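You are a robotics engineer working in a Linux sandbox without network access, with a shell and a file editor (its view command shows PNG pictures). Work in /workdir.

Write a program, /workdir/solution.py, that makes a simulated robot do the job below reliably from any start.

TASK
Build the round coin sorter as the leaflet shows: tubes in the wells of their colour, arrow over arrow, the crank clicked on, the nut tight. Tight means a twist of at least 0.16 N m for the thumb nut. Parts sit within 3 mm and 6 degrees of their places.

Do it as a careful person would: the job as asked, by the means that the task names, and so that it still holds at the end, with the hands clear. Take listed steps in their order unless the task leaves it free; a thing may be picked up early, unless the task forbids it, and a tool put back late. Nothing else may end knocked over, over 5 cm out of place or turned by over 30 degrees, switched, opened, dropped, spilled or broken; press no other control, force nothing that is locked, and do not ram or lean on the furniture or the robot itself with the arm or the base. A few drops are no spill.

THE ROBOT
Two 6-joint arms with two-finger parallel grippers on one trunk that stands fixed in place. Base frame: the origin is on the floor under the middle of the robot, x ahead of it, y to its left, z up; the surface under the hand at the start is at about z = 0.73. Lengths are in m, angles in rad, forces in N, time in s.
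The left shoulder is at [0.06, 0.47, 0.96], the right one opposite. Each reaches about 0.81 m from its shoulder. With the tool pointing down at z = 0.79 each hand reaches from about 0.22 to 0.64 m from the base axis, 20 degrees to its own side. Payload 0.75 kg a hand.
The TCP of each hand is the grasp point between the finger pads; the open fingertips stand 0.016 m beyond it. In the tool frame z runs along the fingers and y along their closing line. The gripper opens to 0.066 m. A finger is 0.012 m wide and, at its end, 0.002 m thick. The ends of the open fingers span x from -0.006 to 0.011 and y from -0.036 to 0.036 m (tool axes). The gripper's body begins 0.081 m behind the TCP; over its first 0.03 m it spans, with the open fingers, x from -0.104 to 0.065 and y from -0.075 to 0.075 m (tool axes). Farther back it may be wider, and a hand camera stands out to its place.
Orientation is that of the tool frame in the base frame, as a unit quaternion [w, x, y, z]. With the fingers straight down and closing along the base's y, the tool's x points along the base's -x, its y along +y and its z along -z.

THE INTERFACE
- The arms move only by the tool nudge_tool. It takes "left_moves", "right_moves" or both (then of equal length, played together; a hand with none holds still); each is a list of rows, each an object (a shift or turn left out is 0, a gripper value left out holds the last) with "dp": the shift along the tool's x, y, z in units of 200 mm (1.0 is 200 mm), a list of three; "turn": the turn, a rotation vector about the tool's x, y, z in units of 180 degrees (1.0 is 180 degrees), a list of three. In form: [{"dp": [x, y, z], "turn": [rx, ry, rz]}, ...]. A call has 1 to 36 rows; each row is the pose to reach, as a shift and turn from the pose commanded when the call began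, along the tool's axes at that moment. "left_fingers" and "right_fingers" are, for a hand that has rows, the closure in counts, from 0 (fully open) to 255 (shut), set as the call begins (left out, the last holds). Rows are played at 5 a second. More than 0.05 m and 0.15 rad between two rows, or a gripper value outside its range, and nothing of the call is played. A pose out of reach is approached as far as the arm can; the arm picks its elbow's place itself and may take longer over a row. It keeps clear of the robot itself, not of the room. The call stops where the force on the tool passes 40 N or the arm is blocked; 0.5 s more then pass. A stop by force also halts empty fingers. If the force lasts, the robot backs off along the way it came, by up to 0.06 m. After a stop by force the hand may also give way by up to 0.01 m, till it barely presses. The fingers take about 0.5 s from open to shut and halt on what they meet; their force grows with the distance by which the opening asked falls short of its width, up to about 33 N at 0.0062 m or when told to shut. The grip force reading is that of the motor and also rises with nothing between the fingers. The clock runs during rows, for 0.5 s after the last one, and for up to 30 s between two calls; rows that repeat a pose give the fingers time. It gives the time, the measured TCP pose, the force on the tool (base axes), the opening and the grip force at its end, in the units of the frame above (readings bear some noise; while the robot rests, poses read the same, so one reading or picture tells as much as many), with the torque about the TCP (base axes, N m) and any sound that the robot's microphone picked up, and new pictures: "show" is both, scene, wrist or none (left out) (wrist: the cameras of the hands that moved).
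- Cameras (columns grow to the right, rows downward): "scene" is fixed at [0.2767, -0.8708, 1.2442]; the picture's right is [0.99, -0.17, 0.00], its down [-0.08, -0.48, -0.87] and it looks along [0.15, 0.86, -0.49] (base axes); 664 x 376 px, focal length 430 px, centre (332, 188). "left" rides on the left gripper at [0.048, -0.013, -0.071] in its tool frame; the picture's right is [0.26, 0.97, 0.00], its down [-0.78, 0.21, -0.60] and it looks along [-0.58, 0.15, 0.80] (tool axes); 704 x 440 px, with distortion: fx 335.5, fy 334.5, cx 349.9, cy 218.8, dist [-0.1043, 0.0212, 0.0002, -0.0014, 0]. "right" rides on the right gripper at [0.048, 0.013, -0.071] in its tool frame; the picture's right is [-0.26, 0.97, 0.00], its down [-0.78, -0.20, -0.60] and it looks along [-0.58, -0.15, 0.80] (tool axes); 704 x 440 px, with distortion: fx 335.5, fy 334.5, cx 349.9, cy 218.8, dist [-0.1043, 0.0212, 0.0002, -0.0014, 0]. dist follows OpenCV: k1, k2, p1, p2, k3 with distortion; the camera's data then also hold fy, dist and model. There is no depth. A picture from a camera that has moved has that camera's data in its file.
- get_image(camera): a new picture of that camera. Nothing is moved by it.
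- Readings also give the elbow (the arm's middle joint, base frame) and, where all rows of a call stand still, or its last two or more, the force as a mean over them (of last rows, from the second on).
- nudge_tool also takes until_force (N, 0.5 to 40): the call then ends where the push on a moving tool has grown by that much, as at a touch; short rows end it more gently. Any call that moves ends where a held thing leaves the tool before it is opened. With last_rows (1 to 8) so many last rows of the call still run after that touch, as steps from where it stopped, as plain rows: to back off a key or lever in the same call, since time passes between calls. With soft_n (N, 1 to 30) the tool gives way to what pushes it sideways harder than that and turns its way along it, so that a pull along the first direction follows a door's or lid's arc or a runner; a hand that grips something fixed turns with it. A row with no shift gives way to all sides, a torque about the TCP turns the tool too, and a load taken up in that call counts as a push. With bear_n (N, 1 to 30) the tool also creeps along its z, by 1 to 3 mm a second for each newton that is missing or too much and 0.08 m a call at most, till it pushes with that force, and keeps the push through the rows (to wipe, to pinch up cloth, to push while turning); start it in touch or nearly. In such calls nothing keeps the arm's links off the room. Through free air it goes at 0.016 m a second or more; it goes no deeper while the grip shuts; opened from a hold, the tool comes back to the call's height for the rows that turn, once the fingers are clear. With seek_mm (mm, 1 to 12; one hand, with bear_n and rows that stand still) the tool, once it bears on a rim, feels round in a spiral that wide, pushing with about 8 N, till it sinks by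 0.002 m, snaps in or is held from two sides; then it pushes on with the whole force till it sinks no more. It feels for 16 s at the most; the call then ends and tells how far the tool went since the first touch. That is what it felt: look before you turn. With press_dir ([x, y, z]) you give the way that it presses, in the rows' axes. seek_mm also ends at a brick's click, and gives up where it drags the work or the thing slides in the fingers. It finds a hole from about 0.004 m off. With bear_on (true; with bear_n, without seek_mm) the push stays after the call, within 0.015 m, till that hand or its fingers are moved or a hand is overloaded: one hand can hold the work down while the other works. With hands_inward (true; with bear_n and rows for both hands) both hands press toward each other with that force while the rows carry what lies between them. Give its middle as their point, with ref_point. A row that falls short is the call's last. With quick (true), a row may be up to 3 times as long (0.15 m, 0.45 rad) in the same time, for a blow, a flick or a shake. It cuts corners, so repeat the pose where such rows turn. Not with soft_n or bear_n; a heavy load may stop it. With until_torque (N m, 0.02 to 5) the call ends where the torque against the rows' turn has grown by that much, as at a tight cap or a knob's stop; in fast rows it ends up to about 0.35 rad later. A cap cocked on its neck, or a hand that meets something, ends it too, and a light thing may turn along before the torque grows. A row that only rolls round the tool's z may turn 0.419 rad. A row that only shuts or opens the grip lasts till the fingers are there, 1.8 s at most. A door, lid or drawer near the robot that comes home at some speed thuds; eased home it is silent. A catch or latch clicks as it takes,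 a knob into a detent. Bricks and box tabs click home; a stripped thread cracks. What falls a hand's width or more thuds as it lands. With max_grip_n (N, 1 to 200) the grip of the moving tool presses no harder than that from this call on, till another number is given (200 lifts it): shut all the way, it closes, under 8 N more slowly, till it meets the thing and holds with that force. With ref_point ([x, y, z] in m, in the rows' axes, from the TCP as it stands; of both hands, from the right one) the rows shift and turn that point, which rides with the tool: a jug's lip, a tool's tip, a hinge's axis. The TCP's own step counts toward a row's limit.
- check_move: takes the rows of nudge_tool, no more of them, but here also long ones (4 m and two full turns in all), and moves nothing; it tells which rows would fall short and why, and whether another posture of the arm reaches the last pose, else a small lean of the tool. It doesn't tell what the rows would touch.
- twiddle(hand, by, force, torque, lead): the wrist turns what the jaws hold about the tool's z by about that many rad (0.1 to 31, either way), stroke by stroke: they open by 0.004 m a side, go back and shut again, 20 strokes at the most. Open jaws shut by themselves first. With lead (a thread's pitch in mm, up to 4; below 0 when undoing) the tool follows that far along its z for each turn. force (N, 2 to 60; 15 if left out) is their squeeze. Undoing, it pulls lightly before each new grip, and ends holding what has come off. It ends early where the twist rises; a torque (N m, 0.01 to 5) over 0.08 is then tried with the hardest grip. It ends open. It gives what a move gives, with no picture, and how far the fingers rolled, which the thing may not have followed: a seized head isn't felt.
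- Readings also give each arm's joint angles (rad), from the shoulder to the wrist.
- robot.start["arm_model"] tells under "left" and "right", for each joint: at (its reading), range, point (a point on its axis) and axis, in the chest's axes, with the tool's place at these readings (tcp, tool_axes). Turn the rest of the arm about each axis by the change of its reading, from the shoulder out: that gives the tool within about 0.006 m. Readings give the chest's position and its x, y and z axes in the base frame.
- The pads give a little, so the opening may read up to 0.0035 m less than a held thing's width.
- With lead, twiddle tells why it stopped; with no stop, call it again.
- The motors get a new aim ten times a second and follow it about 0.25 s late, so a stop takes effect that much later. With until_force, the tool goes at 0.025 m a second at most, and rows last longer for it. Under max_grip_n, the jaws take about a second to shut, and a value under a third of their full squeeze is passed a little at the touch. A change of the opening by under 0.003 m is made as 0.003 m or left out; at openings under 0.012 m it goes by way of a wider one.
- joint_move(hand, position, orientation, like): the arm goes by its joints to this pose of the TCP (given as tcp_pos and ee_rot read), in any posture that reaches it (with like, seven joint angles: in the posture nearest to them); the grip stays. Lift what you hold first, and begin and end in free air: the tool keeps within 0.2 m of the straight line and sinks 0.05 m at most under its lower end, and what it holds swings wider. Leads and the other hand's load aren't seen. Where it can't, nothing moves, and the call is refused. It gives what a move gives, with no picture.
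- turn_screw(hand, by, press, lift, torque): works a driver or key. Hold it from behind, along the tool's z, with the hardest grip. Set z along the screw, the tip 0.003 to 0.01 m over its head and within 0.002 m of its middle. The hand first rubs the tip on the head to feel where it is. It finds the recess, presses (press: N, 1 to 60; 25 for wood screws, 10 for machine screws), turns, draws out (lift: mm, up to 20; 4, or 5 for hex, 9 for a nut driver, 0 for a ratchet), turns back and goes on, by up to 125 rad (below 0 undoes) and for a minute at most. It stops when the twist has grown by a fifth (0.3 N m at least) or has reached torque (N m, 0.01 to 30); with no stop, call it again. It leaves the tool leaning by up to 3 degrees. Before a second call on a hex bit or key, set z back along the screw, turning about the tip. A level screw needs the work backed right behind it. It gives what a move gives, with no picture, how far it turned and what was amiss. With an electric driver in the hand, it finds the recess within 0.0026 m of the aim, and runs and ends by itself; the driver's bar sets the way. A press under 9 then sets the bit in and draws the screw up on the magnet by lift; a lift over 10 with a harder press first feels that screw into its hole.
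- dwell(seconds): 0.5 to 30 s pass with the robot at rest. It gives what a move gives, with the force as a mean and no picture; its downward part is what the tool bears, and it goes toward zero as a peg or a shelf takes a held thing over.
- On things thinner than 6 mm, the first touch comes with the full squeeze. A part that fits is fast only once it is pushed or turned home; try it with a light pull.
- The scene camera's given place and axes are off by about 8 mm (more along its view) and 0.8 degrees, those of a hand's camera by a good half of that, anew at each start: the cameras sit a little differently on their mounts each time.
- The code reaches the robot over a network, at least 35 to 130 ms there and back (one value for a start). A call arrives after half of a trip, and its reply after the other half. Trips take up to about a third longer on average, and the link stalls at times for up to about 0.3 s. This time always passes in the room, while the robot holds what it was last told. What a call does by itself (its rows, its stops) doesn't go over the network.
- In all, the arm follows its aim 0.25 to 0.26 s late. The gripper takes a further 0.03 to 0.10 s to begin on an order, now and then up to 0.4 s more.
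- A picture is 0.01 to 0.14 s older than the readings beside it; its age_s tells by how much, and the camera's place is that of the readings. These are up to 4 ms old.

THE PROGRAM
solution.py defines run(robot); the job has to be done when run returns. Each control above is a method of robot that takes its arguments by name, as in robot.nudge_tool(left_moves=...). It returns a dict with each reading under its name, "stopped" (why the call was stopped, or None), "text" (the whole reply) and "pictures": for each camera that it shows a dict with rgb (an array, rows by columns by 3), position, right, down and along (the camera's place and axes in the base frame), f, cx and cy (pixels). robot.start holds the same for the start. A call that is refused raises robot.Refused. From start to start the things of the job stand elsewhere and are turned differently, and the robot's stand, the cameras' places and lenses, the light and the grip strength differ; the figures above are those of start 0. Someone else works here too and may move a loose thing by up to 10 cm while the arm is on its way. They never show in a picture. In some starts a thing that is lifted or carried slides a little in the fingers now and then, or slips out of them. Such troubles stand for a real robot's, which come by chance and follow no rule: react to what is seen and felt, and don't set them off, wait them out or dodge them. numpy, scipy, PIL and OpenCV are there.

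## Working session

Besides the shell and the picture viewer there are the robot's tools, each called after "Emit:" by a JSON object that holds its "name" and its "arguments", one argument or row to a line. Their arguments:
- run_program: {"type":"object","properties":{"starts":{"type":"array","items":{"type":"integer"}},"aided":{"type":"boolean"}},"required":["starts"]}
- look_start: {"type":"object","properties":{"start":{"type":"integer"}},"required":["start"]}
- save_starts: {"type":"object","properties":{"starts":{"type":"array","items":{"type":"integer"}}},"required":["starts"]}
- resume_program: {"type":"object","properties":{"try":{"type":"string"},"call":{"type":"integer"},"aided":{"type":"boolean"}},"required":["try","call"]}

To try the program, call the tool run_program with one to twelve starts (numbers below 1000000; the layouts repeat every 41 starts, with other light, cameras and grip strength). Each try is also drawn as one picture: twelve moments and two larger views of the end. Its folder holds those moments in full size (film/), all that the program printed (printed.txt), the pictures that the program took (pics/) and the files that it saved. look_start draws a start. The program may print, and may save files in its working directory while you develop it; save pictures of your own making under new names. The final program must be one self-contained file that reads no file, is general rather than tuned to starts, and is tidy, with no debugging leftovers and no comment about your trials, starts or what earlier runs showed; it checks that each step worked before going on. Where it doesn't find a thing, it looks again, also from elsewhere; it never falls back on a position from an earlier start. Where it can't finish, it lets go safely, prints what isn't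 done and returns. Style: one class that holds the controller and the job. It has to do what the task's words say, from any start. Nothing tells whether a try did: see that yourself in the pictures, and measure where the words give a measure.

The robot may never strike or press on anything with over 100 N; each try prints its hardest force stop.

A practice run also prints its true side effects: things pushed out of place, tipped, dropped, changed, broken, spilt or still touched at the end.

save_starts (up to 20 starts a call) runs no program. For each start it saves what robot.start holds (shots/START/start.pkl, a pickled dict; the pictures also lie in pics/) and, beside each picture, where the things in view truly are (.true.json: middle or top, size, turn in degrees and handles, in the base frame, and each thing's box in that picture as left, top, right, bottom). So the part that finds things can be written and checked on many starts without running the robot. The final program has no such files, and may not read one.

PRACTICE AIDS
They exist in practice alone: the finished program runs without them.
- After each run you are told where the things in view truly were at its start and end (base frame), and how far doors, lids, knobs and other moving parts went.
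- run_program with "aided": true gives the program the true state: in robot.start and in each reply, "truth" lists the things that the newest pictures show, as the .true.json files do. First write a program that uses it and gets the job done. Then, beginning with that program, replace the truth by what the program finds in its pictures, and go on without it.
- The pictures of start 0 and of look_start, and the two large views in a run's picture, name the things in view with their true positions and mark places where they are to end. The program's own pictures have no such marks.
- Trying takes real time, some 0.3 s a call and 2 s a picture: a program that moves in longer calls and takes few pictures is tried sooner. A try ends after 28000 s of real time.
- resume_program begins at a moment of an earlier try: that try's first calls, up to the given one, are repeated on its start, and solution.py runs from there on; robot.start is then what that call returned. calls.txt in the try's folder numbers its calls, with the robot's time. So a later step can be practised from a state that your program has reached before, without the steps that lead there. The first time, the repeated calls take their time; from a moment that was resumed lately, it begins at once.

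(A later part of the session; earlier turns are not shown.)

```bash
cd /workdir && wc -l src/*.py src_046/*.py && cat src/d_job.py
```

```text
   281 src/a_geom.py
   250 src/b_vision.py
   138 src/c_arm.py
   888 src/d_job.py
   134 src/dev.py
   245 src_046/a_geom.py
   245 src_046/b_vision.py
   137 src_046/c_arm.py
   798 src_046/d_job.py
   119 src_046/dev.py
  3235 total


# ---------------------------------------------------------------- the controller and the job

BASE_TOP = 0.752              # defines the height of the program's own frame
TRAY_FLOOR = BASE_TOP - 18 * MM
PAD = np.array([1.5, 0, 10]) * MM          # the middle of a grip, in tool axes
WIDE_OPEN = 0.066
HOVER = 14 * MM               # how high over its mouth a part is aimed
PLUMB_REACH = 0.562           # how far out from the shoulder the hand can stand plumb on the nut
LOOSE = np.r_[5 * MM, 5 * MM, 1.5 * MM, 0.003, 0.003, 0.2]   # the play of a fit to a standing thing
TUMBLED = np.r_[LOOSE[:3], 0.02, 0.02, 0.2]                  # and to a fallen one
SNUG = 0.12                   # N m: more than a nut that still runs free ever reads
TIGHT = 0.24                  # N m: what the nut needs, the wrist's own friction and a margin

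# The hand's swing from its natural heading, its tilt and lean (degrees), the camera's distance.
FIRST_VIEWS = ((50, 0, 0, 0.24), (0, 28, 0, 0.22), (-50, 0, 0, 0.24), (0, 0, 0, 0.21))
CLOSE_VIEWS = ((15, 8, 18, 0.19), (70, 0, 0, 0.17), (0, 32, 0, 0.16), (-70, 0, 0, 0.17),
               (-15, 8, -18, 0.19))
# Where to look for the base, and for parts (mirrored for the right arm).
BASE_AIMS = ((0.45, 0), (0.45, 0.13), (0.45, -0.13), (0.56, 0), (0.34, 0))
PART_AIMS = ((0.40, 0.26), (0.54, 0.26), (0.40, 0.42), (0.54, 0.42), (0.30, 0.34), (0.42, 0.12),
             (0.42, 0.56), (0.62, 0.34), (0.58, 0.12), (0.56, 0.56), (0.28, 0.14), (0.28, 0.52))


class Slipped(RuntimeError):
    """The held part has left the fingers."""


class CoinSorterBuilder:
    """Controls both arms and builds the sorter. A step that can't be done raises RuntimeError."""

    def __init__(self, robot):
        self.robot = robot
        self.arms = [make_arm(side, robot.start) for side in ('right', 'left')]
        self.poses = {}          # where each thing was last seen
        self.built = ['base']    # what belongs to the sorter so far
        self.base_views = []     # what the arms are calibrated from
        self.base_moves = set()  # the numbers of the views that show the base in a new place
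        self.stand = None        # where the sorter is to stand
        self.clearing = None     # a spot on a tray that is free once the big parts are in
        self.builder = self.arms[1]   # the arm by whose camera the sorter's pose is known
        self.sounds = []
        self.note(robot.start)

    # ------------------------------------------------------------ moving

    def note(self, reading):
        self.reading = reading
        self.sounds.append(str(reading.get('heard')))
        for arm in self.arms:
            w, *xyz = reading[arm.side + '_ee_rot']
            pose = frame(reading[arm.side + '_tcp_pos'], Rotation.from_quat([*xyz, w]).as_matrix())
            angles = np.array(reading[arm.side + '_joint angles'])[JOINTS] * arm.sense
            arm.joints = solve_joints(arm, forward, pose, angles)
            arm.opening = reading[arm.side + '_opening']

    def tool(self, arm):
        return true_forward(arm, arm.joints)[0]

    def relax(self, arm):
        """Command what just bears the arm's weight: it stops pressing, and its command is known."""
        arm.command = arm.joints + lead(arm, arm.joints, np.zeros(6))
        pose = forward(arm, arm.command)[0]
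        try:
            self.note(self.robot.joint_move(
                hand=arm.side, position=pose[:3, 3].tolist(),
                orientation=np.roll(Rotation.from_matrix(pose[:3, :3]).as_quat(), 1).tolist(),
                like=self.reading[arm.side + '_joint angles']))
        except self.robot.Refused:
            arm.command = arm.joints

    def nudge(self, arm, steps, command, **options):
        """Play steps (shift and turn) that end at this joint command; tells whether all ran."""
        rows = [{'dp': (s[:3] / 0.2).tolist(), 'turn': (s[3:] / np.pi).tolist()} for s in steps]
        self.note(self.robot.nudge_tool(**{arm.side + '_moves': rows}, **options))
        arm.command = command
        lost = 'left the tool' in str(self.reading['stopped'])
        cut_short = self.reading['stopped'] or 'out of reach' in self.reading['text']
        if cut_short:
            self.relax(arm)
        if arm.held and (lost or arm.opening < SHAPES[arm.held].width / 4):
            name, arm.held = arm.held, None
            self.poses[name] = upright((*self.tool(arm)[:2, 3], TRAY_FLOOR))
            raise Slipped(f'the {name} slipped out of the fingers')
        return not cut_short

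    def play(self, arm, commands, opening=None):
        """Pass through a list of joint commands; tells whether the arm got to the last."""
        rows, ahead, options = [arm.command], list(commands)[::-1], {}
        if opening is not None:
            options[arm.side + '_fingers'] = round(float(np.clip(1 - opening / WIDE_OPEN, 0, 1)) * 255)
        while ahead:
            step = step_between(forward(arm, rows[-1])[0], forward(arm, ahead[-1])[0])
            if np.linalg.norm(step[:3]) > 0.047 or np.linalg.norm(step[3:]) > 0.14:
                ahead.append((rows[-1] + ahead[-1]) / 2)
            else:
                rows.append(ahead.pop())
        for first in range(1, len(rows), 36):
            chunk, origin = rows[first:first + 36], inverse(forward(arm, arm.command)[0])
            steps = [step_between(np.eye(4), origin @ forward(arm, row)[0]) for row in chunk]
            if not self.nudge(arm, steps, chunk[-1], **options):
                return False
        return True

    def roll(self, arm, angle, pace, **options):
        """Turn the wrist's last joint alone to this angle, by `pace` a row."""
        whole = angle - arm.command[5]
        angles = np.linspace(0, whole, int(abs(whole) / pace) + 2)
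        steps = [np.r_[np.zeros(5), a] for a in [*angles[1:], whole]]
        return self.nudge(arm, steps, np.r_[arm.command[:5], angle], **options)

    def follow(self, arm, path, free=True, opening=None):
        """Follow a joint path with leading commands; in free air, learn what lead it takes."""
        path, commands = np.vstack([arm.joints, path]), []
        for i, joints in enumerate(path):
            ahead = path[min(i + 3, len(path) - 1)] - path[max(i - 1, 0)]
            arm.direction = np.where(np.abs(ahead) > 0.002, np.sign(ahead), arm.direction)
            commands.append(joints + lead(arm, joints, arm.direction))
        done = self.play(arm, commands + commands[-1:], opening)
        if done and free and np.abs(path[-1] - arm.joints).max() > 0.04:
            self.relax(arm)
            return False
        if done and free:
            miss = 0.25 * np.clip(path[-1] - arm.joints, -0.008, 0.008)
            arm.friction += [miss * (arm.direction > 0), miss * (arm.direction < 0)]
        return done

    def glide(self, arm, goals, speed, free=True, opening=None):
        """Take the tool along straight lines through the goal poses."""
        start, joints, path = self.tool(arm), arm.joints, []
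        for goal in goals:
            step = step_between(start, goal)
            count = int(max(np.linalg.norm(step[:3]) / (0.2 * speed),
                            np.linalg.norm(step[3:]) / 0.1)) + 1
            shares = np.arange(1, count + 1) / count
            for share in shares - 0.1 * np.sin(2 * np.pi * shares):
                pose = within_reach(arm, moved(start, step * share))
                joints = solve_joints(arm, true_forward, pose, joints)
                path.append(joints)
            # Where the short way round would wind the wrist past its stop, it goes the long way.
            for joints, share in zip(path[-count:], shares * (wrap(joints[5]) - joints[5])):
                joints[5] += share
            start = goal
        return self.follow(arm, path, free, opening)

    def fly(self, arm, goal, opening=None):
        """Go to the goal by way of a height at which hand and load clear everything."""
        hang = 20 * MM + (SHAPES[arm.held].grips[0][0][2] if arm.held else 0)
        tops = [pose[2, 3] + form.height for form, pose in self.things(without=[arm.held])]
        height = max([TRAY_FLOOR + 0.092, *tops]) + hang + 12 * MM
        for _ in range(2):
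            route = [raised(pose, height - pose[2, 3]) for pose in (self.tool(arm), goal)
                     if pose[2, 3] < height]
            if self.glide(arm, route + [goal], 0.16, opening=opening):
                return
        raise RuntimeError(f'the {arm.side} arm was stopped on its way')

    def park(self, arm):
        spot = arm.shoulder * [1, 0.85, 0] + [0.27, 0, 1.0]
        if np.linalg.norm(self.tool(arm)[:3, 3] - spot) > 0.04:
            axes = pointing_down(heading(arm, spot), 0)
            self.fly(arm, frame(spot, axes), None if arm.held else WIDE_OPEN)

    def travel(self, arm, goal, opening=None):
        """Get the other arm out of the way and go to the goal."""
        self.park(self.arms[arm is self.arms[0]])
        self.fly(arm, goal, opening)

    def miss(self, arm, goal, point):
        """The shift that would bring the tool's `point` to where the goal has it, and the turn."""
        tool = self.tool(arm)
        return np.r_[carry(goal, point) - carry(tool, point), step_between(tool, goal)[3:]]

    def settle(self, arm, goal, point, tolerance):
        """Correct the command until the tool's `point` is over where the goal has it."""
        for _ in range(8):
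            miss, going = self.miss(arm, goal, point), False
            if np.linalg.norm(miss[:2]) > 4 * MM or np.linalg.norm(miss[3:5]) > 1.5 * DEG:
                going = self.glide(arm, [goal], 0.04)
            elif np.linalg.norm(miss[:2]) > tolerance or abs(miss[5]) > 0.45 * DEG:
                going = self.play(arm, [arm.command + 0.8 * wrist_step(arm, point, miss[[0, 1, 5]])] * 2)
            if not going:
                break

    def about_to_sink(self, arm):
        """The arm's command, with the shoulder's friction taken up for a move downward."""
        return arm.command + (arm.joints + lead(arm, arm.joints, SINKING) - arm.command) * SINKING

    def lower(self, arm, goal, point, stride, steer=True):
        """Go down by strides until the tool's `point` is as low as the goal has it, or is held up.

        With `steer`, the wrist keeps it over its place on the way. Returns the height that lacks.
        """
        command, miss = self.about_to_sink(arm), self.miss(arm, goal, point)
        commanded = -miss[2]
        while -miss[2] > 1.2 * MM:
            pushing = self.reading[arm.side + '_contact_force'][2] > 8
            if -miss[2] - commanded > (6 if pushing else 13) * MM:
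                break
            depth = min(-miss[2], stride)
            below = within_reach(arm, raised(true_forward(arm, command)[0], -depth), limit=0.594)
            command = (solve_joints(arm, true_forward, below, command)
                       + steer * 0.8 * wrist_step(arm, point, miss[[0, 1, 5]]))
            going = self.play(arm, [*np.linspace(arm.command, command, int(depth / (4 * MM)) + 2)[1:],
                                    command])
            miss, commanded = self.miss(arm, goal, point), commanded - depth
            if not going:
                break
        return -miss[2]

    def sway_down(self, arm, point, depth):
        """Take the tool's `point` down slowly and in small circles, so that it finds a close fit.

        Only the shoulder goes down: the other joints would push aside what lands on the rim.
        """
        start, whole = self.about_to_sink(arm), -SINKING * depth / point_jacobian(arm, point)[2, 1]
        commands = []
        for share in np.linspace(0, 1, 35)[1:]:
            x, y = polar(2.5 * MM * min(10 * share, 1, 10 - 10 * share), 6 * 360 * share)
            commands.append(start + share * whole + wrist_step(arm, point, [x, y, 0]))
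        self.play(arm, commands + commands[-1:])

    def is_borne(self, arm):
        """Press down lightly; tells whether something holds the tool up."""
        before, resting = self.tool(arm)[2, 3], self.about_to_sink(arm)
        self.play(arm, [resting - SINKING * 9 * MM / point_jacobian(arm, PAD)[2, 1]] * 3)
        sunk = before - self.tool(arm)[2, 3]
        self.relax(arm)
        return sunk < 5 * MM

    def set_fingers(self, arm, opening):
        self.play(arm, [arm.command] * 3, opening)

    def nearer_arm(self, point):
        """The free arm that has the shorter way to the point."""
        return min(self.arms, key=lambda arm: (bool(arm.held), np.linalg.norm(point - arm.shoulder)))

    # ------------------------------------------------------------ looking

    def things(self, names=None, without=()):
        return [(SHAPES[name], self.poses[name]) for name in (self.poses if names is None else names)
                if name not in without]

    def look(self, arm):
        picture = self.robot.get_image(camera=arm.side)['pictures'][arm.side]
        joints = solve_joints(arm, forward, camera_pose(picture) @ inverse(arm.mount), arm.joints)
        view = make_view(picture, true_forward(arm, joints)[0], true_mount(arm), arm.opening,
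                         arm.gains, 4 if arm.calibrated else 14)
        view.arm, view.joints = arm, joints
        return view

    def look_at(self, arm, target, distance, swing=0, tilt=0, lean=0):
        """Go where the camera has the target between the open fingers, and take a picture.

        The hand tilts less than asked where that would bring it into line with the forearm.
        """
        eye = arm.mount[:3, 3]
        sight = np.array([10, 0, 16]) * MM - eye
        for tilt in range(tilt, -1, -4):
            axes = pointing_down(heading(arm, target) + swing * DEG, tilt * DEG, lean * DEG)
            pose = frame(target - axes @ (eye + distance * sight / np.linalg.norm(sight)), axes)
            if solve_joints(arm, true_forward, pose, arm.joints)[4] > 0.3:
                break
        self.travel(arm, within_reach(arm, pose, np.asarray(target)), WIDE_OPEN)
        return self.look(arm)

    def is_convincing(self, view, name, found):
        """Tell whether a fit shows the named part, loose on the table."""
        form, position = SHAPES[name], found.pose[:3, 3]
        # A pillar is the likeliest to be seen where there is none, so it crowds out only its kind.
        others = self.things(without=[name] if name in PILLARS else [name, *PILLARS])
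        rivals = [Record(painted=form.painted, colour=SHAPES[tube].colour) for tube in TUBES
                  if name in TUBES and 0 < abs(SHAPES[tube].width - form.width) < 5 * MM]
        return (found.share > 0.62 and found.colour > 0.35 and -7 * MM < found.step[2] < 4 * MM
                and found.seen > (35 if found.whole > 0.7 else 100)
< truncated lines 289-597 >
...e[1]
        most = max(base[1], (discs[:, 1] - discs[:, 2])[on_left].min(initial=1) - 0.13)
        least = min(base[1], (discs[:, 1] + discs[:, 2])[~on_left].max(initial=-1) + 0.125)
        plumb = shoulder[1] - np.sqrt(PLUMB_REACH ** 2 - (x - shoulder[0]) ** 2)
        y = max(plumb, 0.015) if most > min(plumb, -least) else -plumb
        return upright((x, np.clip(y, least, most), BASE_TOP))

    def pull_sorter(self, tolerance):
        """Slide the sorter to the working spot: by the web between two wells, or by a tube."""
        handle = [name for name in self.built if name == 'base' or name in TUBES][-1]
        for _ in range(0 if 'gauge plate' in self.built else 5):
            base, pose = self.poses['base'], self.poses[handle]
            if np.linalg.norm(self.stand[:2, 3] - base[:2, 3]) < tolerance:
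                return
            arm = self.nearer_arm(base[:3, 3])
            if self.check_sorter(self.look_at(arm, base[:3, 3], 0.22), pose[:3, 3]):
                pose = self.poses[handle]
                goal = self.stand @ inverse(self.poses['base']) @ pose
                grip = self.plan_grip(arm, handle, goal)
                self.travel(arm, raised(pose @ grip, 0.04))
                if self.grasp(arm, SHAPES[handle], pose, grip):
                    self.drag(arm, goal @ grip)
                    shift = self.tool(arm) @ inverse(pose @ grip)
                    self.shift_sorter(upright((*shift[:2, 3], 0), yaw_of(shift)))
                self.release(arm, handle)
            self.find_sorter()

    def drag(self, arm, goal):
        """Slide what the arm grips over the table, making up for the lag that its friction brings."""
        start, lag = self.tool(arm), np.zeros(6)
        for share in (0.25, 0.5, 0.75, 1, 1):
            target = moved(start, share * step_between(start, goal))
            self.glide(arm, [moved(target, lag)], 0.04, free=False)
            lag[:2] = np.clip(lag + step_between(self.tool(arm), target), -0.025, 0.025)[:2]
        self.relax(arm)

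    # ------------------------------------------------------------ assembling

    def check_grip(self, view):
        """Measure how the held part sits in the fingers."""
        arm, form = view.arm, HELD_SHAPES[view.arm.held]
        local = Record(**{**vars(view), 'camera': inverse(view.tool) @ view.camera})
        sorter = placed(self.things(self.built), inverse(view.tool))
        spread = np.r_[3 * MM, 1 * MM, 3 * MM, 2 * DEG, 5 * DEG, 3 * DEG]

        def fit_from(grip):
            return fit(local, [(form, grip)], spread, sorter, FAR, PAD)

        found = fit_from(arm.grip)
        if found.share < 0.8:
            spins = np.arange(-15, 16, 2.5) if form.period else [0]
            turns = [frame(PAD, turn([0, pitch * DEG, 0]) @ turn(UP * spin * DEG))
                     for pitch in range(-24, 25, 3) for spin in spins]
            shifts = [frame(np.array([x, y, z]) * 1.5 * MM)
                      for x in range(-6, 7) for y in (-1, 0, 1) for z in range(-10, 11)]
            slides = (np.array(shifts)[:, None] @ turns).reshape(-1, 4, 4) @ frame(-PAD) @ arm.grip
            guesses = best_poses(local, [(form, np.eye(4))], slides, 1.2 * MM, 5, sorter)
            best = max(map(fit_from, guesses), key=lambda f: f.share, default=found)
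            found = best if best.share > found.share + 0.1 else found
        if found.share > 0.55:
            arm.grip = found.pose
        return found

    def look_closely(self, arm, name):
        """The part's pose as the hand sees it from just above; None if it is no longer there."""
        form, pose = SHAPES[name], self.poses[name]
        tool = pose @ self.plan_grip(arm, name, self.seat_of(name))
        self.travel(arm, tool @ frame(UP * -(0.035 + form.height - form.grips[0][0][2])), WIDE_OPEN)
        view, sorter = self.look(arm), self.things(self.built)
        if np.linalg.norm(pose[:2, 3] - self.seat_of(name)[:2, 3]) < 10 * MM:
            # The part is in its place already, but may sit high or askew there.
            found = fit(view, [(form, pose)], np.r_[[3 * MM] * 3, [2 * DEG] * 3], sorter, FAR)
            return found.pose if found.share > 0.45 else None
        found = fit(view, [(form, pose)], LOOSE, sorter, FAR)
        if found.share > 0.72 and found.seen > 60:
            return standing(form, found.pose)
        return self.spot(view, name, pose[:3, 3], 12 * MM)

    def pick(self, arm, name):
        """Take the part and lift it; tells whether it is held."""
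        pose = self.look_closely(arm, name)
        if pose is None:
            self.recover(name)
            return False
        self.poses[name] = pose
        if not self.grasp(arm, SHAPES[name], pose, self.plan_grip(arm, name, self.seat_of(name))):
            self.release(arm, name)
            return False
        arm.held, arm.grip = name, inverse(self.tool(arm)) @ pose
        self.glide(arm, [raised(self.tool(arm), 20 * MM)], 0.03, free=False)
        return True

    def set_down(self, arm, pose):
        """Steer the held part down into this pose from just above; returns the height that lacks."""
        entry, foot, goal = SHAPES[arm.held].entry, arm.grip[:3, 3], pose @ inverse(arm.grip)
        above = raised(goal, entry + 1.5 * MM)
        if arm.held in TUBES:
            sinking = point_jacobian(arm, foot)[:3] @ SINKING
            above = frame(sinking / sinking[2] * 3 * MM) @ raised(goal, entry)
        self.settle(arm, raised(goal, entry + HOVER), foot, 3 * MM)
        if self.lower(arm, above, foot, 4 * MM) > 5 * MM:
            return -self.miss(arm, goal, foot)[2]
        self.settle(arm, above, foot, 0.9 * MM)
        if arm.held in TUBES:
            self.sway_down(arm, foot, 6.5 * MM - self.miss(arm, above, foot)[2])
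        return self.lower(arm, goal, foot, 5 * MM, steer=False)

    def insert(self, arm, name):
        """Bring the held part over its place, aim it by the camera and lower it home."""
        form, hidden = SHAPES[name], False

        def hovering():
            return raised(self.seat_of(name), form.entry + HOVER) @ inverse(arm.grip)

        def sorter_is_there():
            view = self.look(arm)
            self.check_grip(view)
            mouth = self.seat_of(name)[:3, 3] + UP * form.entry
            return self.check_sorter(view, mouth, [(form, view.tool @ arm.grip)])

        for attempt in range(10):
            self.travel(arm, hovering())
            if not sorter_is_there() and not hidden:
                hidden = self.find_sorter() < 4 * MM
                if stretch(arm, hovering()) > REACH:
                    self.pull_sorter(12 * MM)
                continue
            home = self.set_down(arm, self.seat_of(name)) < min(3.5 + 0.7 * attempt, 7) * MM
            if home and (sorter_is_there() or self.is_borne(arm)):
                self.poses[name] = self.tool(arm) @ arm.grip
                return
            hidden = False
            self.glide(arm, [hovering()], 0.03, free=False)
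        raise RuntimeError(f'the {name} does not go into its place')

    def click_on(self, arm):
        """Push the held crank straight down, harder and harder; tells whether it snapped on."""
        give = true_forward(arm, arm.joints)[1][2] / STIFFNESS
        resting, before = arm.joints + lead(arm, arm.joints, SINKING), len(self.sounds)
        snapped = False
        for force in np.arange(8, 34, 3):
            played = self.play(arm, [resting - give * force] * 3)
            snapped = any('snap' in sound or 'click' in sound for sound in self.sounds[before:])
            if snapped or not played:
                break
        self.play(arm, [resting] * 2)
        return snapped

    def tighten(self, arm):
        """Turn the held nut on by small steps and return the twist that it takes.

        Only a few steps follow once it resists: the fingers would wring themselves off it.
        """
        twists = [0, 0]
        while (arm.command[5] < ROLL_LIMIT and min(twists[-2:]) < TIGHT and len(twists) < 16
               and sum(twist > SNUG for twist in twists) < 4):
            self.roll(arm, arm.command[5] + 0.04, 0.1)
            twists.append(self.reading[arm.side + '_wrist_torque'][2])
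        return min(twists[-2:])

    def grip_nut(self, arm):
        """Wind the wrist back and take the nut, plumb over the spindle; tells whether it is held."""
        form = SHAPES['thumb nut']
        self.roll(arm, -ROLL_LIMIT, 0.4)
        tool, spot = self.tool(arm), carry(self.seat_of('thumb nut'), [0, 0, 11 * MM])
        plumb = within_reach(arm, frame(spot, pointing_down(np.arctan2(-tool[0, 1], tool[1, 1]), 0)))
        if abs(tool[2, 3] - spot[2]) > 2.5 * MM:
            self.glide(arm, [plumb], 0.03)
        self.settle(arm, plumb, PAD * UP, 1.2 * MM)
        self.set_fingers(arm, 0)
        return abs(arm.opening - form.width) < 4 * MM

    def screw_on(self):
        """Run the nut down with the wrist, stroke by stroke; tells whether it is then tight."""
        form, twist = SHAPES['thumb nut'], 0
        spot = self.seat_of('thumb nut')[:3, 3]
        arm = self.nearer_arm(spot)
        if not self.check_sorter(self.look_at(arm, spot, 0.16), spot):
            self.find_sorter()
            return False
        spot = self.seat_of('thumb nut')[:3, 3] + UP * 45 * MM
        self.travel(arm, frame(spot, pointing_down(heading(arm, spot), 0)), form.width + form.slack)
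        for _ in range(12):
            if twist >= TIGHT or not self.grip_nut(arm):
                break
            if twist > SNUG or not self.roll(arm, ROLL_LIMIT - 0.4, 0.2, until_torque=0.1):
                twist = self.tighten(arm)
            self.set_fingers(arm, form.width + form.slack)
        self.release(arm, 'thumb nut')
        self.builder = arm
        return twist >= TIGHT

    def inspect(self, arm, name, depth=0.0):
        """Tell by looking whether the part sits in its place; None if it isn't seen there at all."""
        form, verdict = SHAPES[name], None
        spread = np.r_[1 * MM, 1 * MM, 2 * MM, 1 * DEG, 1 * DEG, 5 * DEG]
        for swing in (0, 50, -50):
            top = carry(self.seat_of(name), UP * form.height)
            view = self.look_at(arm, top, 0.21, swing, tilt=8)
            if not self.check_sorter(view, top, [(form, self.seat_of(name))]):
                self.poses[name] = self.seat_of(name)
                self.find_sorter([name])
                continue
            place, sorter = raised(self.seat_of(name), -depth), self.things(self.built, [name])
            guesses = [raised(place, height) @ upright((0, 0, 0), yaw * DEG)
                       for height in np.arange(0, form.entry + 4 * MM, 4 * MM)
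                       for yaw in ((0, 10, 20) if name == 'thumb nut' else (0,))]
            fits = [fit(view, [(form, guess)], spread, sorter) for guess in guesses]
            for found in fits:
                found.seated = np.linalg.norm(found.pose[:3, 3] - place[:3, 3]) < 2.6 * MM
            found = max(fits, key=lambda f: f.share + 0.08 * f.seated)
            if found.share > 0.5:
                self.poses[name], verdict = found.pose, found.seated
            if verdict:
                break
        return verdict

    def take_over(self, arm, name):
        """Let the arm see the sorter from where it will hold the part, which may hide it then."""
        mouth = raised(self.seat_of(name), SHAPES[name].entry)
        self.travel(arm, raised(mouth, 30 * MM) @ self.plan_grip(arm, name, self.seat_of(name)))
        if self.check_sorter(self.look(arm), mouth[:3, 3]):
            self.builder = arm
        else:
            self.find_sorter()

    def fit_part(self, name):
        """One attempt to take the part and put it in; tells whether it then sits in its place."""
        self.pull_sorter(30 * MM)
        arm = self.nearer_arm(self.poses[name][:3, 3])
        if arm is not self.builder:
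            self.take_over(arm, name)
        if not self.pick(arm, name):
            return False
        self.insert(arm, name)
        clicked = name == 'crank' and self.click_on(arm)
        self.release(arm, name)
        seated = self.inspect(arm, name)
        # A crank that has clicked and a nut on its thread would lift what is under them: they stay.
        return {'crank': clicked, 'thumb nut': seated is not None}.get(name, seated)

    def mount(self, name):
        if name not in self.poses:
            self.recover(name)
        for _ in range(6):
            try:
                if self.fit_part(name):
                    self.built.append(name)
                    return
            except Slipped:
                self.recover(name)
        raise RuntimeError(f'the {name} could not be put in')

    def prepare(self):
        right, left = self.arms
        for arm in self.arms:
            self.relax(arm)
        self.calibrate(FIRST_VIEWS)
        self.survey(left, [*TUBES, *PILLARS, 'coin wheel'])
        self.survey(right, ['gauge plate', 'hopper ring', 'crank', 'collar', 'thumb nut'])
        pillars = sorted((self.poses.pop(name) for name in PILLARS if name in self.poses),
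                         key=lambda pose: np.linalg.norm(pose[:3, 3] - left.shoulder))
        self.poses.update(zip(PILLARS, pillars))
        self.stand = self.working_spot()
        big = [pose[:2, 3] for name, pose in self.poses.items() if name in ('gauge plate', 'hopper ring')]
        self.clearing = np.mean(big or [self.stand[:2, 3]], axis=0)
        self.pull_sorter(12 * MM)
        self.calibrate(CLOSE_VIEWS)

    def build(self):
        self.prepare()
        for name in PARTS:
            self.mount(name)
        if not any(self.screw_on() for _ in range(3)):
            raise RuntimeError('the thumb nut did not come tight')
        if not self.inspect(self.builder, 'thumb nut', THREAD):
            raise RuntimeError('the thumb nut is tight, but was not seen down on the collar')

    def withdraw(self, arm):
        """Put back what the arm still holds, let go, and take the hand clear."""
        name = arm.held
        if name:
            self.travel(arm, raised(self.poses[name], SHAPES[name].entry + HOVER) @ inverse(arm.grip))
            self.set_down(arm, self.poses[name])
            self.release(arm, name)
        self.park(arm)

    def run(self):
        try:
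            self.build()
        except (RuntimeError, self.robot.Refused) as error:
            missing = [name for name in PARTS if name not in self.built]
            print(f'Not done: {error}. Parts not in place: {", ".join(missing) or "none"}.')
        else:
            print('The coin sorter is built and its nut is tight.')
        for arm in sorted(self.arms, key=lambda arm: not arm.held):
            try:
                self.withdraw(arm)
            except (RuntimeError, self.robot.Refused) as error:
                print(f'The {arm.side} hand is not clear: {error}.')


def run(robot):
    CoinSorterBuilder(robot).run()
```

```bash
cd /workdir && cat src/a_geom.py
```

```text
"""Build the round coin sorter with two soft arms and their hand cameras.

Each arm first calibrates itself by looking at the sorter's base from several sides. The base is
pulled to where both arms reach it. Then every part is found by its outline and colour, picked up,
measured in the fingers, lowered into its place and inspected there.

Poses are 4 x 4 matrices, lengths are in m; only the drawings of the parts are in mm.
"""
from types import SimpleNamespace as Record

import cv2
import numpy as np
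from scipy.optimize import least_squares
from scipy.spatial.transform import Rotation

MM = 1e-3
DEG = np.pi / 180
UP = np.array([0.0, 0.0, 1.0])


# ---------------------------------------------------------------- poses

def turn(vector):
    return cv2.Rodrigues(np.asarray(vector, float))[0]


def frame(position=(0, 0, 0), rotation=np.eye(3)):
    pose = np.eye(4)
    pose[:3, :3], pose[:3, 3] = rotation, position
    return pose


def upright(position, yaw=0.0):
    return frame(position, turn(UP * yaw))


def inverse(pose):
    return frame(-pose[:3, :3].T @ pose[:3, 3], pose[:3, :3].T)


def carry(pose, points):
    return np.asarray(points) @ pose[:3, :3].T + pose[:3, 3]


def raised(pose, height):
    return frame(UP * height) @ pose


def moved(pose, step):
    """The pose shifted by step[:3] and turned about its own origin by step[3:], in outer axes."""
    return frame(pose[:3, 3] + step[:3], turn(step[3:]) @ pose[:3, :3])


def step_between(start, end):
    rotation = Rotation.from_matrix(end[:3, :3] @ start[:3, :3].T)
    return np.r_[end[:3, 3] - start[:3, 3], rotation.as_rotvec()]


def yaw_of(pose):
    return np.arctan2(pose[1, 0], pose[0, 0])


def wrap(angle, period=2 * np.pi):
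    return (angle + period / 2) % period - period / 2


def polar(radius, degrees):
    return radius * np.cos(degrees * DEG), radius * np.sin(degrees * DEG)


def pointing_down(yaw, tilt, lean=0.0):
    """Tool axes with the fingers tilted from straight down toward the heading `yaw`."""
    return turn(UP * yaw) @ turn([0, -tilt, 0]) @ turn([lean, 0, 0]) @ np.diag([-1.0, 1, -1])


# ---------------------------------------------------------------- drawings of the parts

def arc(x, y, z, radius, start=0, end=360):
    """Samples of an edge: each row holds a point and the edge's direction there."""
    count = int(np.clip(radius * 3, 12, 90) * (end - start) / 360) + 1
    c, s = polar(1, start + (np.arange(count) + 0.5) * (end - start) / count)
    return np.c_[x + radius * c, y + radius * s, np.full(count, z), -s, c, np.zeros(count)]


def line(start, end, spacing=3.0):
    span = np.subtract(end, start)
    length = np.linalg.norm(span)
    along = np.linspace(0.18, 0.82, max(3, int(0.64 * length / spacing)))
    return np.c_[start + along[:, None] * span, np.tile(span / length, (len(along), 1))]


def outline(corners, z, spacing=3.0):
    points = [(x, y, z) for x, y in corners]
    return np.vstack([line(a, b, spacing) for a, b in zip(points, points[1:] + points[:1])])


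def cylinder(x, y, radius, low, high, holes=(), outlined=False):
    """An upright solid with round holes; `outlined` if its two sides show as edges."""
    return Record(centre=np.array([x, y]) * MM, radius=radius * MM, low=low * MM, high=high * MM,
                  holes=np.reshape(holes, (-1, 3)) * MM, outlined=outlined)


def shape(edges, solids, colour, painted, period, slack=16 * MM, fallen=(0, 0), **handling):
    """A part: its edges, the upright cylinders it is made of, and points that show its colour.

    `period` is the turn after which it looks the same (0 for a round part). A fallen part lies
    rolled about its own y axis and then pitched, by the degrees in `fallen`.
    """
    edges = np.vstack(edges) * [MM, MM, MM, 1, 1, 1]
    axes = turn([fallen[1] * DEG, 0, 0]) @ turn([0, fallen[0] * DEG, 0])
    return Record(edges=edges, solids=solids, colour=np.array(colour, float),
                  painted=np.vstack(painted)[:, :3] * MM, period=period * DEG,
                  height=max(s.high for s in solids), slack=slack,
                  rest=on_floor(edges, axes) if any(fallen) else np.eye(4), **handling)


def on_floor(edges, axes):
    """The pose in which a part with these edges, turned to these axes, touches the height 0."""
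    return frame(-UP * (edges[:, :3] @ axes[2]).min(), axes)


def standing(form, pose):
    return upright(pose[:3, 3], yaw_of(pose) if form.period else 0)


def seat(x, y, z):
    return frame(np.array([x, y, z]) * MM)


def axial_grips(height, yaws=range(-180, 180, 10)):
    """Ways to take a round part: the point between the pads, and the hand's heading."""
    return [(np.array([0, 0, height]) * MM, yaw * DEG) for yaw in yaws]


# name: direction of its well on the base, the coin's diameter, colour; in the leaflet's order
TUBES = {
    'purple tube': (-22.5, 23.43, (135, 70, 170)), 'green tube': (292.5, 21.4, (85, 155, 60)),
    'orange tube': (247.5, 20.3, (235, 125, 40)), 'blue tube': (202.5, 18.0, (55, 105, 190)),
    'yellow tube': (157.5, 28.4, (235, 195, 35)), 'teal tube': (112.5, 27.3, (50, 155, 145)),
    'red tube': (67.5, 25.9, (200, 55, 45)), 'white tube': (22.5, 24.5, (215, 210, 205))}
PILLARS = {'first pillar': -45, 'second pillar': 45, 'third pillar': 225, 'fourth pillar': 135}
WELLS = [(*polar(52, angle), coin / 2) for angle, coin, _ in TUBES.values()]
CORNERS = (45, 135, 225, 315)


def draw_base():
    edges = [arc(x, y, 0, coin + 3.65) for x, y, coin in WELLS]
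    edges += [arc(*polar(88, a), 0, 4.3) for a in CORNERS]
    label = np.array([(4.55, 9.07), (-4.55, 9.07), (-4.55, -9.07), (4.55, -9.07)])
    edges += [outline(label + (1.5 * x, 1.5 * y), 0, 2.2) for x, y, _ in WELLS]
    edges += [outline([(-93.35, 0), (-79.9, -8.3), (-79.9, 8.3)], 0, 1.8),
              outline([(90, 90), (-95, 90), (-95, -90), (90, -90)], 0, 6)]
    webs = [(np.array([*polar(48, a), -2]) * MM, (a + flip) * DEG)
            for a in (0, 225, 270, 315) for flip in (0, 180)]
    solids = [cylinder(0, 0, 82, -22, 0, [(x, y, coin + 3.65) for x, y, coin in WELLS])]
    solids += [cylinder(*polar(88, a), 28, -22, 0) for a in CORNERS]
    return shape(edges, solids, (72, 74, 78),
                 [arc(0, 0, 0, 20), [(*polar(73, a), 0, 0, 0, 0) for a in CORNERS]], 360,
                 grips=webs, width=14 * MM, slack=5 * MM, seat=seat(0, 0, 0))


def draw_tube(angle, coin, colour):
    inner, outer = coin / 2 + 0.1, coin / 2 + 3.1
    return shape([arc(0, 0, 75, inner), arc(0, 0, 75, outer), arc(0, 0, 3, outer)],
                 [cylinder(0, 0, outer, 3, 75, [(0, 0, inner)], True)], colour,
                 [arc(0, 0, 75, inner + 1.5)[::3]], 0, grips=axial_grips(66), width=2 * outer * MM,
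                 slack=6 * MM, seat=seat(*polar(52, angle), -16.7), entry=12 * MM)


def draw_pillar(angle, held=False):
    """A pillar stands in a socket, so its lower peg shows only while it is held."""
    return shape([arc(0, 0, 14, 7), arc(0, 0, 78, 7), arc(0, 0, 92, 2.5)] + held * [arc(0, 0, 2.3, 4)],
                 [cylinder(0, 0, 4, 2.3, 14, (), held), cylinder(0, 0, 7, 14, 78, (), True),
                  cylinder(0, 0, 4, 78, 90, (), True)],
                 (190, 170, 160), [[(0, 0, z) for z in range(35, 90, 8)]], 0,
                 grips=axial_grips(66), width=14 * MM, seat=seat(*polar(88, angle), -14),
                 slack=10 * MM, entry=14 * MM)


def draw_ears():
    edges = [arc(*polar(88, a), 4, 4.95) for a in CORNERS]
    edges += [arc(*polar(88, a), 4, 10.8, a - 90, a + 90) for a in CORNERS]
    solids = [cylinder(*polar(r, a), 10.8, 0, 4, [(*polar(88, a), 4.95)])
              for a in CORNERS for r in (80, 88)]
    return edges, solids


def draw_plate():
    edges, solids = draw_ears()
    edges += [arc(x, y, 4, coin + rim) for x, y, coin in WELLS for rim in (0, 3.5)]
    edges += [arc(0, 0, 4, 74, a + 14, a + 76) for a in (45, 225, 315)]
    edges += [outline([(-88, 0), (-74.5, -9), (-74.5, 9)], 4, 2),
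              arc(0, 0, 4, 7), arc(0, 0, 49, 7), arc(0, 0, 64.5, 3)]
    solids += [cylinder(0, 0, 74, 0, 4, WELLS), cylinder(-78, 0, 9, 0, 4),
               cylinder(0, 0, 7, 4, 49, (), True), cylinder(0, 0, 3, 49, 64.5, (), True)]
    return shape(edges, solids, (215, 212, 205), [arc(0, 0, 4, 24)[::6]], 360,
                 grips=axial_grips(28), width=14 * MM, seat=seat(0, 0, 64), entry=14 * MM)


def draw_ring():
    edges, solids = draw_ears()
    edges += [arc(0, 0, 24, 72), arc(0, 0, 24, 68.9), arc(0, 0, 0, 68.9)]
    solids += [cylinder(0, 0, 72, 0, 24, [(0, 0, 68.9)], True)]
    # The ring is taken by its wall just ahead of an ear, which the hand's camera then sees.
    wall = [(np.array([*polar(70.45, a + side * off), 13]) * MM, (a + side * (off + 90)) * DEG)
            for a in CORNERS for off in (16, 22) for side in (-1, 1)]
    return shape(edges, solids, (55, 56, 60), [arc(0, 0, 23, 70.45)[::6]], 90,
                 grips=wall, width=3 * MM, seat=seat(0, 0, 68), entry=10 * MM)


def draw_wheel():
    notches = range(30, 390, 60)
    edges = [arc(*polar(54.8, a), 3, 15.26, a + 63, a + 297) for a in notches]
    edges += [arc(0, 0, 3, 65.75, a + 15, a + 45) for a in notches]
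    edges += [arc(0, 0, 26, 12.4), arc(0, 0, 26, 7.4)]
    solids = [cylinder(0, 0, 65.75, 0, 3, [(*polar(54.8, a), 15.26) for a in notches]),
              cylinder(0, 0, 13.9, 3, 25, [(0, 0, 7.4)], True)]
    return shape(edges, solids, (230, 115, 55), [arc(0, 0, 3, 30)[::6]], 60,
                 grips=axial_grips(14), width=27.8 * MM, seat=seat(0, 0, 68), entry=45 * MM)


def draw_crank():
    edges = [arc(0, 0, 16, 18), arc(0, 0, 16, 7.6), arc(0, 0, 0, 18, -60, 240),
             arc(0, -60, 35.7, 10), arc(0, -60, 18, 10), arc(0, -60, 40.8, 7)]
    edges += [line((x, -14, 14.4), (x, -56, 14.4)) for x in (-7.7, 7.7)]
    solids = [cylinder(0, 0, 18, 0, 16, [(0, 0, 7.6)], True), cylinder(0, -60, 10, 18, 37, (), True)]
    arm = [cylinder(0, -y, 7.7, 8, 14.4) for y in range(22, 64, 8)]
    return shape(edges, solids + arm, (210, 55, 50), [arc(0, -60, 40, 4)[::2]], 360,
                 grips=axial_grips(9, range(50, 131, 10)) + axial_grips(9, range(-130, -49, 10)),
                 width=36 * MM, seat=seat(0, 0, 86), entry=27 * MM)


def draw_collar():
    return shape([arc(0, 0, 10, 12), arc(0, 0, 10, 7.5), arc(0, 0, 0, 12)],
                 [cylinder(0, 0, 12, 0, 10, [(0, 0, 7.5)], True)], (220, 218, 212),
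                 [arc(0, 0, 10, 9.7)[::3]], 0, grips=axial_grips(9), width=24 * MM,
                 seat=seat(0, 0, 102.5), entry=10.5 * MM)


def draw_nut():
    corners = [polar(14.1, a) for a in range(0, 360, 30)]
    # The nut is taken by two flats, with its axis on that of the wrist.
    flats = [(np.array([*polar(-1.5, a), 9]) * MM, a * DEG) for a in range(-165, 180, 30)]
    return shape([outline(corners, 14.5, 1), arc(0, 0, 14.5, 3.25), outline(corners, 3.5, 1)],
                 [cylinder(0, 0, 13.75, 3.5, 14.5, [(0, 0, 3.25)])], (205, 165, 60),
                 [arc(0, 0, 14.5, 8.5)[::3]], 30, grips=flats,
                 width=27.4 * MM, seat=seat(0, 0, 118.7), entry=9.8 * MM)


def draw_fallen_crank(roll, pitch):
    edges = [arc(0, 0, 0, 18), arc(0, 0, 16, 18), arc(0, -43.7, 0, 4.5), arc(0, -60, 40.8, 7)]
    edges += [line((x, -8, z), (x, -80, z)) for x in (-7.7, 7.7) for z in (10, 14.8)]
    solids = [cylinder(0, 0, 18, 0, 16, (), True), cylinder(0, -43.7, 4.5, 0, 10, (), True),
              cylinder(0, -60, 8.6, 15, 26, (), True), cylinder(0, -60, 9.7, 26, 37, (), True)]
    solids += [cylinder(0, -y, 7.7, 10, 14.8) for y in range(22, 64, 8)]
    # On its side it is taken by the knob; upside down the knob is covered, so by the arm.
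    point, yaw, width = ((0, -60, 30), 0, 20) if abs(roll) < 150 else ((0, -34, 14), 90, 15.4)
    return shape(edges, solids, (45, 45, 48), [line((0, -10, 12), (0, -70, 12), 6)], 360,
                 grips=[(np.array(point) * MM, (yaw + flip) * DEG) for flip in (0, 180)],
                 width=width * MM, fallen=(roll, pitch))


def draw_fallen_nut(roll):
    corners = [polar(14.1, a) for a in range(15, 360, 30)]
    edges = [outline(corners, z, 1) for z in (3.5, 14.5)] + [arc(0, 0, z, 3.25) for z in (0, 14.5)]
    return shape(edges + [arc(0, 0, z, 8) for z in (0, 3.5)],
                 [cylinder(0, 0, 13.75, 3.5, 14.5, (), True), cylinder(0, 0, 8, 0, 3.5)],
                 (205, 165, 60), [arc(0, 0, 9, 8.5)[::3]], 30 if roll == 180 else 360,
                 fallen=(roll, 0), grips=axial_grips(9, (0, 180)), width=27.4 * MM)


SHAPES = {'base': draw_base(),
          **{name: draw_tube(*data) for name, data in TUBES.items()},
          **{name: draw_pillar(angle) for name, angle in PILLARS.items()},
          'gauge plate': draw_plate(), 'hopper ring': draw_ring(), 'coin wheel': draw_wheel(),
          'crank': draw_crank(), 'collar': draw_collar(), 'thumb nut': draw_nut()}
HELD_SHAPES = {**SHAPES, **{name: draw_pillar(angle, True) for name, angle in PILLARS.items()}}
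FALLEN_SHAPES = {'crank': [draw_fallen_crank(*angles) for angles in ((180, -19), (90, 7), (-90, 7))],
                 'thumb nut': [draw_fallen_nut(180), draw_fallen_nut(90)]}
PARTS = list(SHAPES)[1:]
THREAD = 6 * MM               # how far the nut runs down from its seat on the thread's start
```

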